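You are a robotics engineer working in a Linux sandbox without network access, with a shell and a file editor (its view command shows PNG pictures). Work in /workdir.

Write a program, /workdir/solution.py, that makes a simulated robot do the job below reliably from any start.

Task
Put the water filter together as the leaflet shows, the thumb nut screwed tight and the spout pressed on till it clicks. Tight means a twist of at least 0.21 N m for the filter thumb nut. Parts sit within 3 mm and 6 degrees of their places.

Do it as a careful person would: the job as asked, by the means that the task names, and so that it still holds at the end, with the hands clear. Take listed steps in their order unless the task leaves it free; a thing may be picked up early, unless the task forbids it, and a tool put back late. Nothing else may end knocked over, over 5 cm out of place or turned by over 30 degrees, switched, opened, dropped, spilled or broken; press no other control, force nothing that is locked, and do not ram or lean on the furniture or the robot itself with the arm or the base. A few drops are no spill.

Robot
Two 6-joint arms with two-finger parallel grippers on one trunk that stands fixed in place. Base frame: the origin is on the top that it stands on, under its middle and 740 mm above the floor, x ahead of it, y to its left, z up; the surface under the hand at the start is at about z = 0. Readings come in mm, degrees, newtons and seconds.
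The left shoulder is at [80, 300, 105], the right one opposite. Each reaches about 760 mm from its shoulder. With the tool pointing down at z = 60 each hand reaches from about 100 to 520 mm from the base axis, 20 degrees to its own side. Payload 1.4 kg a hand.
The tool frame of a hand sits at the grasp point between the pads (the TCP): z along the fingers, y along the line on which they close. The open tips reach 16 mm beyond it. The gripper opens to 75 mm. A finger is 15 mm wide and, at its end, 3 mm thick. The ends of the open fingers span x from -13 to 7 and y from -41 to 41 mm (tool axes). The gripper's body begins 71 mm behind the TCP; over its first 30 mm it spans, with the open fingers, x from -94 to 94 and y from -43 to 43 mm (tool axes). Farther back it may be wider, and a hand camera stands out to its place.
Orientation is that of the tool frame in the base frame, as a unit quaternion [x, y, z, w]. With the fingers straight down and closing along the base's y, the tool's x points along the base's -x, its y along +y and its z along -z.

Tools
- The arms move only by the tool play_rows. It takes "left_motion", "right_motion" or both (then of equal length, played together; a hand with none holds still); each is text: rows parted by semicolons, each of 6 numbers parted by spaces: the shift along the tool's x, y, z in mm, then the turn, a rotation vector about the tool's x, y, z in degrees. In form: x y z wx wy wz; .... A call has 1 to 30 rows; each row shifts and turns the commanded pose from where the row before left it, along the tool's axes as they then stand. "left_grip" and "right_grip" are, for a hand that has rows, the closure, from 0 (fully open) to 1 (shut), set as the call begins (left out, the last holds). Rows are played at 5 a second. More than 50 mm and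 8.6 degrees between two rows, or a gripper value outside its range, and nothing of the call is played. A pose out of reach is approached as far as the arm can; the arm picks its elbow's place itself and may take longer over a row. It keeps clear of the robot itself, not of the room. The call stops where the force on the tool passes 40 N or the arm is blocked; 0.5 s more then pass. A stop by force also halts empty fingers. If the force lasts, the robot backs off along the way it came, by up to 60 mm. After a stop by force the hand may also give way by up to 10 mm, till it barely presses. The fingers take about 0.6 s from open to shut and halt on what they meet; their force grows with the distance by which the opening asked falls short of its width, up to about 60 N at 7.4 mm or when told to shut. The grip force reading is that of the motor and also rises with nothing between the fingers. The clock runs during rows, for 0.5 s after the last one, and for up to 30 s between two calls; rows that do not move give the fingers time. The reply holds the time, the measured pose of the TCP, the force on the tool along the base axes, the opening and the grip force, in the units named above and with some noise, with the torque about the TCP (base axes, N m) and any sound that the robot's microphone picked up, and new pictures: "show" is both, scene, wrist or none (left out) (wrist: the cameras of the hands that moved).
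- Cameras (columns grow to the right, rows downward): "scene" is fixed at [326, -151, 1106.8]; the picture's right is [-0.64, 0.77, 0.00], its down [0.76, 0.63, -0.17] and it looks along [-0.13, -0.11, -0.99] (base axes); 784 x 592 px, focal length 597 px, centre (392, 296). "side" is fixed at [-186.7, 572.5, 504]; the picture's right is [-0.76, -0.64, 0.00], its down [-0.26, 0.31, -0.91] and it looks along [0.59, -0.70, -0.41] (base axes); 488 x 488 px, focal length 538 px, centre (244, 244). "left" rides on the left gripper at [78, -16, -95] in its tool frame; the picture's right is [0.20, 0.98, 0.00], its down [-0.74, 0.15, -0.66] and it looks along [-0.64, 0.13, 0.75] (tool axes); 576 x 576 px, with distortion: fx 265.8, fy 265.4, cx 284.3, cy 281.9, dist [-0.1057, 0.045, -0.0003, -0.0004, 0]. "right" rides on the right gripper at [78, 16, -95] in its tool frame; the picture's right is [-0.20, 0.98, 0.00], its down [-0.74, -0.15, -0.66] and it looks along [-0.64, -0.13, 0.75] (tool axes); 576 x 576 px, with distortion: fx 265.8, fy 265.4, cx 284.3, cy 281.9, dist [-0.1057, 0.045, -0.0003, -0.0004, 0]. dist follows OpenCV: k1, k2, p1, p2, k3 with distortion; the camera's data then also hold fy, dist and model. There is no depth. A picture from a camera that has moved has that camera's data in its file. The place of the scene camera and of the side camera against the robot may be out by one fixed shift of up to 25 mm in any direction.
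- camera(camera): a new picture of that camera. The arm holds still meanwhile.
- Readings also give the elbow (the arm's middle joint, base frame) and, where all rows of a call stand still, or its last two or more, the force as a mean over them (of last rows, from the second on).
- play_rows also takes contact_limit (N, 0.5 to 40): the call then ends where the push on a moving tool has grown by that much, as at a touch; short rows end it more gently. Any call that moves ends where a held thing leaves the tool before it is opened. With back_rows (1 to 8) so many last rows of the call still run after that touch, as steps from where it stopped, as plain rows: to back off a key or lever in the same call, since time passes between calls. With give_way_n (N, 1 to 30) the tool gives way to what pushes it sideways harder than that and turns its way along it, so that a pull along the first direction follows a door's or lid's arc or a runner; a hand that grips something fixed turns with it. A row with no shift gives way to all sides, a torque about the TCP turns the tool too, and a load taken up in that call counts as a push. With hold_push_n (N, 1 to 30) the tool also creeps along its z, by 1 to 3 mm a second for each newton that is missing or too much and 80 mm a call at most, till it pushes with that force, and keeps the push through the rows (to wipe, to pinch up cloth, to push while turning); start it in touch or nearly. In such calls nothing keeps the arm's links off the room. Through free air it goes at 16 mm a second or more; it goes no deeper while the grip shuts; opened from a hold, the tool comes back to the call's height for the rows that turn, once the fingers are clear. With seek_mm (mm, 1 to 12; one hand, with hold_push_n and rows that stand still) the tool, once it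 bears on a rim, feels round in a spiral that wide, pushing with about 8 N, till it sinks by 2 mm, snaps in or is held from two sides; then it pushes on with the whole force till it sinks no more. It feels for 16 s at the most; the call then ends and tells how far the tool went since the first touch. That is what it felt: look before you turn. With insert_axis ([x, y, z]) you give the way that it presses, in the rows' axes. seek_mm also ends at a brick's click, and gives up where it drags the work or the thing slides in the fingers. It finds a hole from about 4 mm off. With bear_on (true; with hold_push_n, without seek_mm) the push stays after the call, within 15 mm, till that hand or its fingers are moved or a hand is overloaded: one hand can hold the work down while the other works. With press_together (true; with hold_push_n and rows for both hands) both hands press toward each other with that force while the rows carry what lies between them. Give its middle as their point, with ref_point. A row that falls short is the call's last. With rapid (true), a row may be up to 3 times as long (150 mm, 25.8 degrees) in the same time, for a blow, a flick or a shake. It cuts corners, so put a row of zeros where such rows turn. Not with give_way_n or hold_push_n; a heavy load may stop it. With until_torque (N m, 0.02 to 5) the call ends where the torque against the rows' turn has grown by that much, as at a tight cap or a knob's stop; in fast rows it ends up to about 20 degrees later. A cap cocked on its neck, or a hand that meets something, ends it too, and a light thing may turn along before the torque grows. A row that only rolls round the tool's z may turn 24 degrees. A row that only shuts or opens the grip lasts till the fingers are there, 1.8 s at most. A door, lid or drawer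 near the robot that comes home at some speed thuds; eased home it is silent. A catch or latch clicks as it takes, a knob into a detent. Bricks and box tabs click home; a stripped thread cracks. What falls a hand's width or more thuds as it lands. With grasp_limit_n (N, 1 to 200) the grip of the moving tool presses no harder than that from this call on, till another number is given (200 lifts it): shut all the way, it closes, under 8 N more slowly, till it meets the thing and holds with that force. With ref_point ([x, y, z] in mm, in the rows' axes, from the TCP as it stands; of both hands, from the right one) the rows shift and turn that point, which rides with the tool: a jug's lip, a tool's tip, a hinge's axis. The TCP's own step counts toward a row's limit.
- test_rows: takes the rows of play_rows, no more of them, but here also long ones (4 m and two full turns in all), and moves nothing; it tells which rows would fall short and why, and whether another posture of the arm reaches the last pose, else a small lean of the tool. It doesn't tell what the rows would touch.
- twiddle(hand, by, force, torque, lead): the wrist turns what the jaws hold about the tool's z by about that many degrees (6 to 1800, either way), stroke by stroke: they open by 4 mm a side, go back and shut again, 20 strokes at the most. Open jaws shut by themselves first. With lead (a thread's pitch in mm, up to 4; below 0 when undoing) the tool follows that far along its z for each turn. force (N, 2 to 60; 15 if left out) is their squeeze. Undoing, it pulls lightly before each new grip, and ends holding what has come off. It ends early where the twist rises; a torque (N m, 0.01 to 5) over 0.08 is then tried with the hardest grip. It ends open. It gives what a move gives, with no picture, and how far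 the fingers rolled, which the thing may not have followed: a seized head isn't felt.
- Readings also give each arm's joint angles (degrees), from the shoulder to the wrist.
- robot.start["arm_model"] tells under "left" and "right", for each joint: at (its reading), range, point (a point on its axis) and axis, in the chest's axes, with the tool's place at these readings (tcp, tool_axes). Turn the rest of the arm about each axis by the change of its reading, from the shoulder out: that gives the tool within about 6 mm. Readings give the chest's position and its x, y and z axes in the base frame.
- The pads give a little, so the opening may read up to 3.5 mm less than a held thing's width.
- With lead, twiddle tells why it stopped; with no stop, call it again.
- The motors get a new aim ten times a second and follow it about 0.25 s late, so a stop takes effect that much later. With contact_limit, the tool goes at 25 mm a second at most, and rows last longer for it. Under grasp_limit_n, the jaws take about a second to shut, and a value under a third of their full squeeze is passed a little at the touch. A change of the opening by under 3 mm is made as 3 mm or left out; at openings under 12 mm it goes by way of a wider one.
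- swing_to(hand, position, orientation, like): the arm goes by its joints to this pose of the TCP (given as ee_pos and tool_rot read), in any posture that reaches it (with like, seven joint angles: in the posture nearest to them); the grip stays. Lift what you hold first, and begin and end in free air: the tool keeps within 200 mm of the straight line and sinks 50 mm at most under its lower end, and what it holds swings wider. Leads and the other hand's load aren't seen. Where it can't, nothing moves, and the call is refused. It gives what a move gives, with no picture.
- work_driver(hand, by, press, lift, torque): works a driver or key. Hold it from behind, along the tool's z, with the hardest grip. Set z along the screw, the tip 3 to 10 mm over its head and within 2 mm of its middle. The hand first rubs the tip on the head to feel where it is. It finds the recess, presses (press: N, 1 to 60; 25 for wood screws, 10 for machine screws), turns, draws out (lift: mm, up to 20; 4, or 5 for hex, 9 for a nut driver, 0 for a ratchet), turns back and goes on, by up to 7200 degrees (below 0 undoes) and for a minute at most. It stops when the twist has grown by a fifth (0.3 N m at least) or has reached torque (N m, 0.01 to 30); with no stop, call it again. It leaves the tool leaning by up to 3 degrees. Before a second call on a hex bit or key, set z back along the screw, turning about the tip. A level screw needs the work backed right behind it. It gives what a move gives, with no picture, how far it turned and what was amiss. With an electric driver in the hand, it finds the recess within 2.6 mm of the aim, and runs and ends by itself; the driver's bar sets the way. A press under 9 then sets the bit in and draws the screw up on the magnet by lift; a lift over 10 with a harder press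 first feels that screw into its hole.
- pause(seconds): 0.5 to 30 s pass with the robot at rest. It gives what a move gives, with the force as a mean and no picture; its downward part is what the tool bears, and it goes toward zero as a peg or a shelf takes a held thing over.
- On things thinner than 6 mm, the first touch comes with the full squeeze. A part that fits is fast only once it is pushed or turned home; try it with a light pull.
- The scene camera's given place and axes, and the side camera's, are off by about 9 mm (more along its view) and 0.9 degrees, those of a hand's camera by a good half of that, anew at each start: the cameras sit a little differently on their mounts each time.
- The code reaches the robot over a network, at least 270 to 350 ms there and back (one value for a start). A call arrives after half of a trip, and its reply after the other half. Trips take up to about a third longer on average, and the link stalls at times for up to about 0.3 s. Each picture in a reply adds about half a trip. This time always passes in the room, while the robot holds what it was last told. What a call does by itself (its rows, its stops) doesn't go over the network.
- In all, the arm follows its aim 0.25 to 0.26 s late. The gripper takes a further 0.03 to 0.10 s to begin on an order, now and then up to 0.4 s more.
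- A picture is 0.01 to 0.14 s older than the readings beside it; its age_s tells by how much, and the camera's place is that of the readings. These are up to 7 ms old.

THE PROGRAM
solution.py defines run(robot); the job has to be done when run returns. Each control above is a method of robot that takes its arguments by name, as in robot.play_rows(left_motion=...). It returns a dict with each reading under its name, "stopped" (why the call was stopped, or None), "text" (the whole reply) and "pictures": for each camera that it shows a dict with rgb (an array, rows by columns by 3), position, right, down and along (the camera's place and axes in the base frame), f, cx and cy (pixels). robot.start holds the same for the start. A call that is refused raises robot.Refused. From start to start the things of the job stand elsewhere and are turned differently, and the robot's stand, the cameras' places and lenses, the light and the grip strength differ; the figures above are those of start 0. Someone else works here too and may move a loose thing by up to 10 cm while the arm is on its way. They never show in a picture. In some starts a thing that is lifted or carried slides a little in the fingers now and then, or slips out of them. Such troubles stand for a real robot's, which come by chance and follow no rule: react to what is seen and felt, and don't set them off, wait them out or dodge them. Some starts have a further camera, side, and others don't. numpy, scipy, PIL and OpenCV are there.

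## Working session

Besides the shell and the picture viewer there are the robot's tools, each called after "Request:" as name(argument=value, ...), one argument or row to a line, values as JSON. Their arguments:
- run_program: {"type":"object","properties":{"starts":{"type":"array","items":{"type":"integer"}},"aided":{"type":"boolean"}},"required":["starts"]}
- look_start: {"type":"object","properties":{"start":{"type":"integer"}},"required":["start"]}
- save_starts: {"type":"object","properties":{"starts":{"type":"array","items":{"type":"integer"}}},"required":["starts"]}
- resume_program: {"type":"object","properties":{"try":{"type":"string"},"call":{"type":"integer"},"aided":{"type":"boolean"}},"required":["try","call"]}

Start 0 reads:
time: 0.0
left_ee_pos: [399.2, 291.9, 113.0]
left_tool_rot: [-0.003, 1.0, -0.011, 0.002]
left_ft_force: [0.0, -0.3, 0.7]
left_torque: [-0.01, -0.02, -0.01]
left_finger_gap: 75.0
left_finger_force: 0.1
left_joint angles: [0.7, 24.7, 0.0, 77.1, 78.0, 88.8, 1.1]
left_elbow: [190.1, 298.0, 344.9]
right_ee_pos: [187.8, -628.2, 114.2]
right_tool_rot: [0.01, 1.0, 0.004, -0.003]
right_ft_force: [0.2, -0.2, -0.4]
right_torque: [0.01, -0.02, 0.0]
right_finger_gap: 75.0
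right_finger_force: 0.1
right_joint angles: [-62.4, 22.6, 0.0, 79.9, 78.1, 90.2, -61.1]
right_elbow: [115.9, -408.1, 349.0]
chest position: [-0.1, -0.0, 105.1]
chest axes: [[1.0, 0.0, 0.0], [0.0, 1.0, 0.0], [0.0, 0.0, 1.0]]
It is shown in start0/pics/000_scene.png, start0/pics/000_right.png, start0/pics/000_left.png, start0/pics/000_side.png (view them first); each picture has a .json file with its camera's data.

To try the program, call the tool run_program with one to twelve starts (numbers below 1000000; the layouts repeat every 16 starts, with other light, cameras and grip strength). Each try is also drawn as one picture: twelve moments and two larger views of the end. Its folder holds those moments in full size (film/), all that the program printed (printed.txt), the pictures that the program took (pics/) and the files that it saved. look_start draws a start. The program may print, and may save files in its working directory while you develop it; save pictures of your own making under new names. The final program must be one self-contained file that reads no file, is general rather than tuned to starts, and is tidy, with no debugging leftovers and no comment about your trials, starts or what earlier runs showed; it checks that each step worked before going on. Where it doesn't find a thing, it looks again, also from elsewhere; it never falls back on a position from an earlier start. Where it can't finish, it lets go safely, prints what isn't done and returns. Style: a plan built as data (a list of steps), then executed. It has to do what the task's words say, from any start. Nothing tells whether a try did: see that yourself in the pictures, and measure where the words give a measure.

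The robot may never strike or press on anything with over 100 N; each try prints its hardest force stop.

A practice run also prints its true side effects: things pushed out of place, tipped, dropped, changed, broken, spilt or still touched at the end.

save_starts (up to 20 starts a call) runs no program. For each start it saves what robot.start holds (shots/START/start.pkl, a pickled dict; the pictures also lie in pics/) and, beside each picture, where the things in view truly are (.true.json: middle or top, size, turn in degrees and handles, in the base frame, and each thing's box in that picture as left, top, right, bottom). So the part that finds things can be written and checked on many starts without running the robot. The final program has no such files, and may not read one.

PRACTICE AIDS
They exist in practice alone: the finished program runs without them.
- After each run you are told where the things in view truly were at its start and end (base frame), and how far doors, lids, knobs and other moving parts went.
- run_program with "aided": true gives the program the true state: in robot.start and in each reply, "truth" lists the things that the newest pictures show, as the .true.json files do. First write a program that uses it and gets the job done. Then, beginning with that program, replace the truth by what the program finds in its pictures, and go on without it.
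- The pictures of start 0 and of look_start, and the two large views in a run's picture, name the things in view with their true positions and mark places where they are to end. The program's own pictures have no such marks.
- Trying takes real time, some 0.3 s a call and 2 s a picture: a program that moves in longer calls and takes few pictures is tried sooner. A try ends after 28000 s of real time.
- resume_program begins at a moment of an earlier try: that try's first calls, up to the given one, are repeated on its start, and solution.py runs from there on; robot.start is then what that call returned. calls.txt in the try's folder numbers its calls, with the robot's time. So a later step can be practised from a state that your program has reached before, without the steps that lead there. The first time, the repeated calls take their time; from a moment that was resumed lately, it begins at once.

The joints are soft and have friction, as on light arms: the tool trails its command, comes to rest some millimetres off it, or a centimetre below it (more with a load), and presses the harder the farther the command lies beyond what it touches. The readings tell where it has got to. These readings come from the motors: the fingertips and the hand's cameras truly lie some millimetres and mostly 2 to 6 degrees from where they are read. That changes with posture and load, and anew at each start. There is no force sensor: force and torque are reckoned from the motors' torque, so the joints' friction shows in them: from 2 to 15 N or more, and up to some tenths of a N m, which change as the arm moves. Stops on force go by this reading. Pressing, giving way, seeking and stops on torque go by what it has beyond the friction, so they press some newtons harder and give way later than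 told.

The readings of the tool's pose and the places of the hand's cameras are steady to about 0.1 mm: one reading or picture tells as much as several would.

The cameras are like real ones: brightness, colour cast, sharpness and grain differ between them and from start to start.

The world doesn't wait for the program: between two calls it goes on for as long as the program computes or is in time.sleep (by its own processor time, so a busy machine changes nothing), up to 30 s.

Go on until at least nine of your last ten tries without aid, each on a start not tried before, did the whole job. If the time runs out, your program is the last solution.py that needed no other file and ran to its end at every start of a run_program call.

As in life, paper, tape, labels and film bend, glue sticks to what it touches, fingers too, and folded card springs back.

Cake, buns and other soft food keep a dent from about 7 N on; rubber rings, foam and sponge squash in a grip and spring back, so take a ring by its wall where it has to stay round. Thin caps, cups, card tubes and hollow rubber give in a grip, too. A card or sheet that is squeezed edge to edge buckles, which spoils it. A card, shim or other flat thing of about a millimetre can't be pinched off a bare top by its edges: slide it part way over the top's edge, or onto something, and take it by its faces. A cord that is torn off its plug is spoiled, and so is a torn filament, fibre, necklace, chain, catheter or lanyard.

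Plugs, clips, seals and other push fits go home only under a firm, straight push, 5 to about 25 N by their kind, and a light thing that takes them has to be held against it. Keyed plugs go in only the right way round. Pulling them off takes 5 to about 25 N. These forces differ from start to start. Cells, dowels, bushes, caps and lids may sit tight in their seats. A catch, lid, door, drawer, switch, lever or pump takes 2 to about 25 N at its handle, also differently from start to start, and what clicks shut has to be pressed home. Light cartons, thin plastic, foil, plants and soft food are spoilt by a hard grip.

```bash
cd /workdir; ls -laR . | head -50; cat start0/pics/*.json; nproc; free -g; python3 -V
```

```text
.:
total 16
drwxr-xr-x  4 agent agent 4096 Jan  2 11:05 .
drwxr-xr-x 22 root  root  4096 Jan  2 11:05 ..
drwxr-xr-x  2 agent agent 4096 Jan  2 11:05 pics
drwxr-xr-x  3 agent agent 4096 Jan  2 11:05 start0

./pics:
total 8
drwxr-xr-x 2 agent agent 4096 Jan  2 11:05 .
drwxr-xr-x 4 agent agent 4096 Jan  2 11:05 ..

./start0:
total 12
drwxr-xr-x 3 agent agent 4096 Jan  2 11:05 .
drwxr-xr-x 4 agent agent 4096 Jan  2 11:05 ..
drwxr-xr-x 2 agent agent 4096 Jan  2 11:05 pics

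./start0/pics:
total 2004
drwxr-xr-x 2 agent agent   4096 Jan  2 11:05 .
drwxr-xr-x 3 agent agent   4096 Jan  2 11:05 ..
-rw-r--r-- 1 agent agent    274 Jan  1  1970 000_left.json
-rw-r--r-- 1 agent agent 424439 Jan  1  1970 000_left.png
-rw-r--r-- 1 agent agent    275 Jan  1  1970 000_right.json
-rw-r--r-- 1 agent agent 415067 Jan  1  1970 000_right.png
-rw-r--r-- 1 agent agent    196 Jan  1  1970 000_scene.json
-rw-r--r-- 1 agent agent 769328 Jan  1  1970 000_scene.png
-rw-r--r-- 1 agent agent    197 Jan  1  1970 000_side.json
-rw-r--r-- 1 agent agent 409913 Jan  1  1970 000_side.png
{"position": [320.9, 276.9, 208.4], "right": [-0.2086, 0.9778, -0.0216], "down": [0.737, 0.1717, 0.6537], "along": [0.6429, 0.1205, -0.7565], "f": 265.8, "cx": 284.3, "cy": 281.9, "fy": 265.4, "dist": [-0.1057, 0.045, -0.0003, -0.0004, 0], "model": "radial", "age_s": 0.024}{"position": [111.5, -610.9, 210.1], "right": [0.2252, 0.9743, 0.0041], "down": [0.7409, -0.174, 0.6486], "along": [0.6327, -0.1431, -0.7611], "f": 265.8, "cx": 284.3, "cy": 281.9, "fy": 265.4, "dist": [-0.1057, 0.045, -0.0003, -0.0004, 0], "model": "radial", "age_s": 0.037}{"position": [326.0, -151.0, 1106.8], "right": [-0.6428, 0.766, 0.0], "down": [0.7552, 0.6338, -0.1674], "along": [-0.1282, -0.1076, -0.9859], "f": 596.7, "cx": 392.0, "cy": 296.0, "age_s": 0.044}{"position": [-186.7, 572.5, 504.0], "right": [-0.7647, -0.6443, 0.0], "down": [-0.2611, 0.3099, -0.9142], "along": [0.5891, -0.6991, -0.4053], "f": 538.5, "cx": 244.0, "cy": 244.0, "age_s": 0.093}2
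               total        used        free      shared  buff/cache   available
Mem:               3           0           3           0           0           3
Swap:              0           0           0
Python 3.13.15
```

View /workdir/start0/pics/000_scene.png

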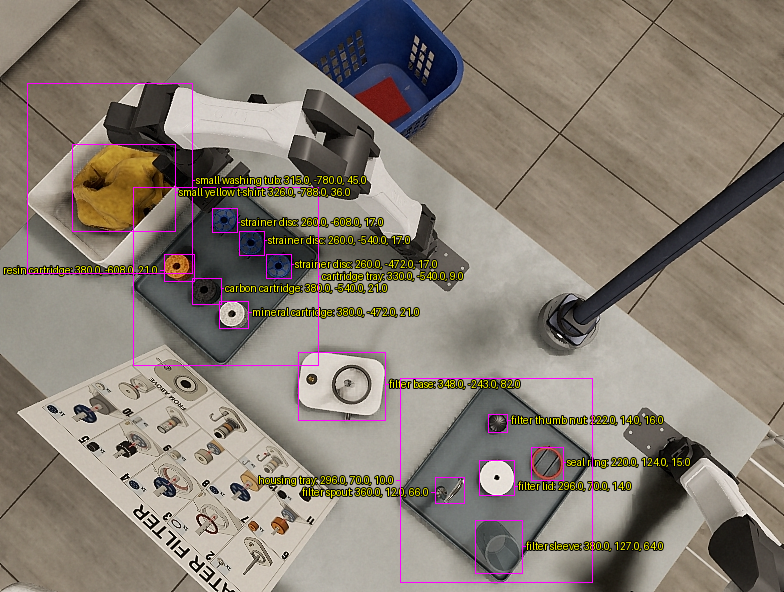

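View /workdir/start0/pics/000_side.png

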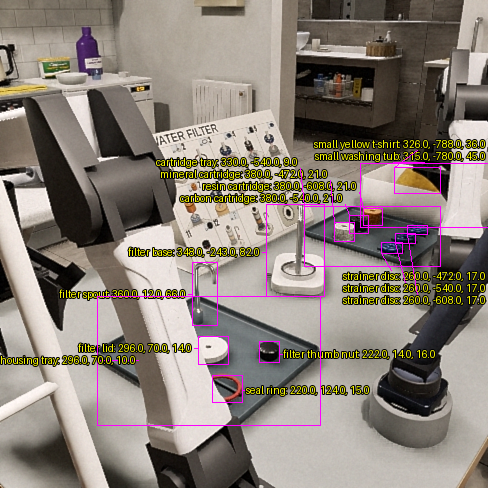

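View /workdir/start0/pics/000_left.png

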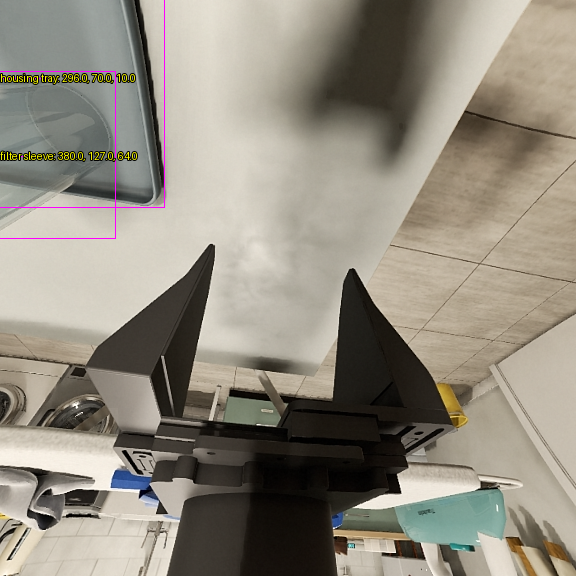

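View /workdir/start0/pics/000_right.png

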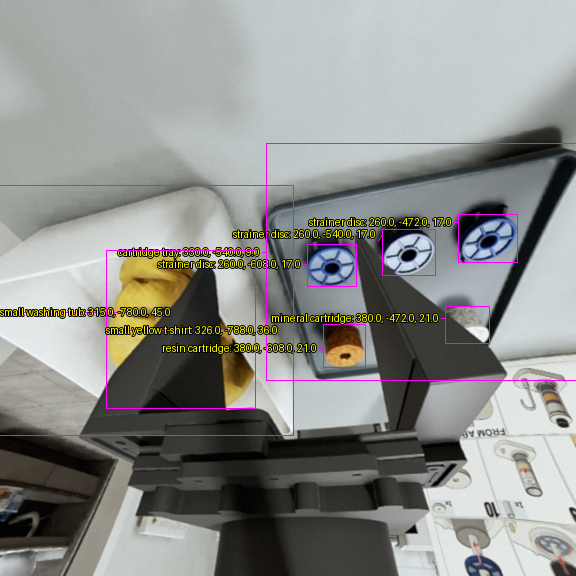

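Request:
save_starts(
  starts=[0,1,2,3,4,5,6,7,8,9,10,11,12,13,14,15],
)

```text
shots/0: start.pkl, pics/000_scene.true.json, pics/000_right.true.json, pics/000_left.true.json, pics/000_side.true.json
shots/1: start.pkl, pics/000_scene.true.json, pics/000_right.true.json, pics/000_left.true.json, pics/000_side.true.json
shots/2: start.pkl, pics/000_scene.true.json, pics/000_right.true.json, pics/000_left.true.json, pics/000_side.true.json
shots/3: start.pkl, pics/000_scene.true.json, pics/000_right.true.json, pics/000_left.true.json, pics/000_side.true.json
shots/4: start.pkl, pics/000_scene.true.json, pics/000_right.true.json, pics/000_left.true.json, pics/000_side.true.json
shots/5: start.pkl, pics/000_scene.true.json, pics/000_right.true.json, pics/000_left.true.json, pics/000_side.true.json
shots/6: start.pkl, pics/000_scene.true.json, pics/000_right.true.json, pics/000_left.true.json, pics/000_side.true.json
shots/7: start.pkl, pics/000_scene.true.json, pics/000_right.true.json, pics/000_left.true.json, pics/000_side.true.json
shots/8: start.pkl, pics/000_scene.true.json, pics/000_right.true.json, pics/000_left.true.json, pics/000_side.true.json
shots/9: start.pkl, pics/000_scene.true.json, pics/000_right.true.json, pics/000_left.true.json, pics/000_side.true.json
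shots/10: start.pkl, pics/000_scene.true.json, pics/000_right.true.json, pics/000_left.true.json, pics/000_side.true.json
shots/11: start.pkl, pics/000_scene.true.json, pics/000_right.true.json, pics/000_left.true.json, pics/000_side.true.json
shots/12: start.pkl, pics/000_scene.true.json, pics/000_right.true.json, pics/000_left.true.json, pics/000_side.true.json
shots/13: start.pkl, pics/000_scene.true.json, pics/000_right.true.json, pics/000_left.true.json, pics/000_side.true.json
shots/14: start.pkl, pics/000_scene.true.json, pics/000_right.true.json, pics/000_left.true.json, pics/000_side.true.json
shots/15: start.pkl, pics/000_scene.true.json, pics/000_right.true.json, pics/000_left.true.json, pics/000_side.true.json
```

```bash
cd /workdir; ls shots/0/pics shots/1/pics; cat shots/0/pics/000_scene.true.json; python3 -c "
import pickle
s=pickle.load(open('shots/0/start.pkl','rb'))
for k,v in s.items():
    if k=='pictures':
        for c,p in v.items(): print(c,{a:(b if a!='rgb' else b.shape) for a,b in p.items()})
    else: print(k,':',v)
"; pip list 2>/dev/null
```

```text
shots/0/pics:
000_left.json
000_left.png
000_left.true.json
000_right.json
000_right.png
000_right.true.json
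000_scene.json
000_scene.png
000_scene.true.json
000_side.json
000_side.png
000_side.true.json

shots/1/pics:
000_left.json
000_left.png
000_left.true.json
000_right.json
000_right.png
000_right.true.json
000_scene.json
000_scene.png
000_scene.true.json
000_side.json
000_side.png
000_side.true.json
{"time_s": 0.0, "things": [{"name": "filter base", "centre": [348.0, -243.0, 82.0], "size": [150.0, 100.0, 164.0], "yaw": -57.0, "tilt": 0, "foot_top_z": [0.0, 164.0], "box": [298, 352, 385, 420]}, {"name": "seal ring", "centre": [220.0, 124.0, 15.0], "size": [56.0, 56.0, 4.0], "yaw": -89.0, "tilt": 0, "foot_top_z": [13.0, 17.0], "box": [531, 447, 563, 480]}, {"name": "strainer disc", "centre": [260.0, -472.0, 17.0], "size": [44.0, 44.0, 7.0], "yaw": -90.0, "tilt": 0, "foot_top_z": [13.0, 20.0], "box": [266, 254, 291, 278]}, {"name": "carbon cartridge", "centre": [380.0, -540.0, 21.0], "size": [44.0, 44.0, 30.0], "yaw": -90.0, "tilt": 0, "foot_top_z": [6.0, 36.0], "box": [192, 278, 221, 304]}, {"name": "strainer disc", "centre": [260.0, -540.0, 17.0], "size": [44.0, 44.0, 7.0], "yaw": -90.0, "tilt": 0, "foot_top_z": [13.0, 20.0], "box": [239, 231, 264, 255]}, {"name": "resin cartridge", "centre": [380.0, -608.0, 21.0], "size": [44.0, 44.0, 30.0], "yaw": -90.0, "tilt": 0, "foot_top_z": [6.0, 36.0], "box": [164, 254, 194, 281]}, {"name": "strainer disc", "centre": [260.0, -608.0, 17.0], "size": [44.0, 44.0, 7.0], "yaw": -90.0, "tilt": 0, "foot_top_z": [13.0, 20.0], "box": [212, 208, 237, 232]}, {"name": "mineral cartridge", "centre": [380.0, -472.0, 21.0], "size": [44.0, 44.0, 30.0], "yaw": -90.0, "tilt": 0, "foot_top_z": [6.0, 36.0], "box": [219, 301, 248, 328]}, {"name": "filter sleeve", "centre": [380.0, 127.0, 64.0], "size": [56.0, 56.0, 116.0], "yaw": -89.0, "tilt": 0, "foot_top_z":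 [6.0, 122.0], "box": [475, 520, 522, 573]}, {"name": "filter lid", "centre": [296.0, 70.0, 14.0], "size": [59.0, 59.0, 16.0], "yaw": -89.0, "tilt": 0, "foot_top_z": [6.0, 22.0], "box": [479, 460, 514, 495]}, {"name": "filter thumb nut", "centre": [222.0, 14.0, 16.0], "size": [32.0, 30.0, 20.0], "yaw": -89.0, "tilt": 0, "foot_top_z": [6.0, 26.0], "box": [488, 414, 507, 432]}, {"name": "filter spout", "centre": [360.0, 12.0, 66.0], "size": [53.0, 17.0, 120.0], "yaw": -179.0, "tilt": 0, "foot_top_z": [6.0, 126.0], "box": [435, 477, 464, 503]}, {"name": "cartridge tray", "centre": [330.0, -540.0, 9.0], "size": [230.0, 270.0, 18.0], "yaw": -90.0, "tilt": 0, "foot_top_z": [0.0, 18.0], "box": [133, 187, 318, 365]}, {"name": "small washing tub", "centre": [315.0, -780.0, 45.0], "size": [190.0, 300.0, 90.0], "yaw": -90.0, "tilt": 0, "foot_top_z": [0.0, 90.0], "box": [27, 83, 192, 273]}, {"name": "small yellow t-shirt", "centre": [326.0, -788.0, 36.0], "corners": [[432.0, -801.0, 35.0], [301.0, -694.0, 20.0], [200.0, -772.0, 7.0], [384.0, -865.0, 6.0]], "top_z": 112.0, "own_corners": [[301.0, -836.0, 5.0], [309.0, -768.0, 5.0], [294.0, -704.0, 5.0], [367.0, -833.0, 5.0]], "lies_open": 0.19, "neck": [344.0, -728.0, 40.0], "box": [72, 144, 175, 231]}, {"name": "housing tray", "centre": [296.0, 70.0, 10.0], "size": [230.0, 270.0, 20.0], "yaw": -89.0, "tilt": 0, "foot_top_z": [0.0, 20.0], "box": [400, 378, 592, 582]}]}stopped : None
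text : time: 0.0
left_ee_pos: [399.2, 291.9, 113.0]
left_tool_rot: [-0.003, 1.0, -0.011, 0.002]
left_ft_force: [0.0, -0.3, 0.7]
left_torque: [-0.01, -0.02, -0.01]
left_finger_gap: 75.0
left_finger_force: 0.1
left_joint angles: [0.7, 24.7, 0.0, 77.1, 78.0, 88.8, 1.1]
left_elbow: [190.1, 298.0, 344.9]
right_ee_pos: [187.8, -628.2, 114.2]
right_tool_rot: [0.01, 1.0, 0.004, -0.003]
right_ft_force: [0.2, -0.2, -0.4]
right_torque: [0.01, -0.02, 0.0]
right_finger_gap: 75.0
right_finger_force: 0.1
right_joint angles: [-62.4, 22.6, 0.0, 79.9, 78.1, 90.2, -61.1]
right_elbow: [115.9, -408.1, 349.0]
chest position: [-0.1, -0.0, 105.1]
chest axes: [[1.0, 0.0, 0.0], [0.0, 1.0, 0.0], [0.0, 0.0, 1.0]]
time : 0.0
left_ee_pos : [399.2, 291.9, 113.0]
left_tool_rot : [-0.003, 1.0, -0.011, 0.002]
left_ft_force : [0.0, -0.3, 0.7]
left_torque : [-0.01, -0.02, -0.01]
left_finger_gap : 75.0
left_finger_force : 0.1
left_joint angles : [0.7, 24.7, 0.0, 77.1, 78.0, 88.8, 1.1]
left_elbow : [190.1, 298.0, 344.9]
right_ee_pos : [187.8, -628.2, 114.2]
right_tool_rot : [0.01, 1.0, 0.004, -0.003]
right_ft_force : [0.2, -0.2, -0.4]
right_torque : [0.01, -0.02, 0.0]
right_finger_gap : 75.0
right_finger_force : 0.1
right_joint angles : [-62.4, 22.6, 0.0, 79.9, 78.1, 90.2, -61.1]
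right_elbow : [115.9, -408.1, 349.0]
chest position : [-0.1, -0.0, 105.1]
chest axes : [[1.0, 0.0, 0.0], [0.0, 1.0, 0.0], [0.0, 0.0, 1.0]]
scene {'position': array([ 326. , -151. , 1106.8]), 'right': array([-0.6428,  0.766 ,  0.    ]), 'down': array([ 0.7552,  0.6338, -0.1674]), 'along': array([-0.1282, -0.1076, -0.9859]), 'f': 596.7, 'cx': 392.0, 'cy': 296.0, 'age_s': 0.044, 'rgb': (592, 784, 3)}
right {'position': array([ 111.5, -610.9,  210.1]), 'right': array([0.2252, 0.9743, 0.0041]), 'down': array([ 0.7409, -0.174 ,  0.6486]), 'along': array([ 0.6327, -0.1431, -0.7611]), 'f': 265.8, 'cx': 284.3, 'cy': 281.9, 'fy': 265.4, 'dist': array([-0.1057,  0.045 , -0.0003, -0.0004,  0.    ]), 'model': 'radial', 'age_s': 0.037, 'rgb': (576, 576, 3)}
left {'position': array([320.9, 276.9, 208.4]), 'right': array([-0.2086,  0.9778, -0.0216]), 'down': array([0.737 , 0.1717, 0.6537]), 'along': array([ 0.6429,  0.1205, -0.7565]), 'f': 265.8, 'cx': 284.3, 'cy': 281.9, 'fy': 265.4, 'dist': array([-0.1057,  0.045 , -0.0003, -0.0004,  0.    ]), 'model': 'radial', 'age_s': 0.024, 'rgb': (576, 576, 3)}
side {'position': array([-186.7,  572.5,  504. ]), 'right': array([-0.7647, -0.6443,  0.    ]), 'down': array([-0.2611,  0.3099, -0.9142]), 'along': array([ 0.5891, -0.6991, -0.4053]), 'f': 538.5, 'cx': 244.0, 'cy': 244.0, 'age_s': 0.093, 'rgb': (488, 488, 3)}
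arm_model : {'left': {'at': [0.66, 24.72, 0.0, 77.06, 78.03, 88.83, 1.06], 'range': [[-148.0, 173.0], [-88.0, 118.0], [0.0, 0.0], [2.0, 175.0], [-88.0, 88.0], [2.0, 178.0], [-118.0, 118.0]], 'point': [[60.0, 300.0, -40.9], [80.0, 299.7, 0.0], [80.0, 299.7, 0.0], [190.4, 298.5, 239.8], [442.5, 295.6, 248.5], [482.2, 295.1, 174.7], [442.8, 294.9, 139.2]], 'axis': [[0.0, 0.0, -1.0], [0.0115, 0.9999, 0.0], [0.0, 0.0, 0.0], [0.0115, 0.9999, 0.0], [0.0115, 0.9999, 0.0], [0.9999, -0.0115, 0.0032], [-0.003, 0.0205, 0.9998]], 'slides': [False, False, False, False, False, False, False], 'tcp': [399.2, 291.9, 8.1], 'tool_axes': [[-1.0, -0.007, -0.0028], [-0.0069, 0.9998, -0.0205], [0.003, -0.0205, -0.9998]]}, 'right': {'at': [-62.38, 22.61, 0.0, 79.9, 78.08, 90.16, -61.14], 'range': [[-148.0, 173.0], [-88.0, 118.0], [0.0, 0.0], [2.0, 175.0], [-88.0, 88.0], [2.0, 178.0], [-118.0, 118.0]], 'point': [[60.0, -300.0, -40.9], [69.3, -317.7, 0.0], [69.3, -317.7, 0.0], [116.3, -407.6, 243.7], [233.2, -631.1, 249.3], [251.2, -665.4, 174.9], [232.6, -630.2, 140.0]], 'axis': [[0.0, 0.0, 1.0], [0.8861, 0.4636, 0.0], [0.0, 0.0, 0.0], [0.8861, 0.4636, 0.0], [0.8861, 0.4636, 0.0], [-0.4635, 0.886, 0.0102], [-0.0072, 0.0078, -0.9999]], 'slides': [False, False, False, False, False, False, False], 'tcp': [187.7, -628.2, 9.3], 'tool_axes': [[-0.9997, 0.0217, 0.0073], [0.0217, 0.9997, 0.0076], [-0.0072, 0.0078, -0.9999]]}}
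```

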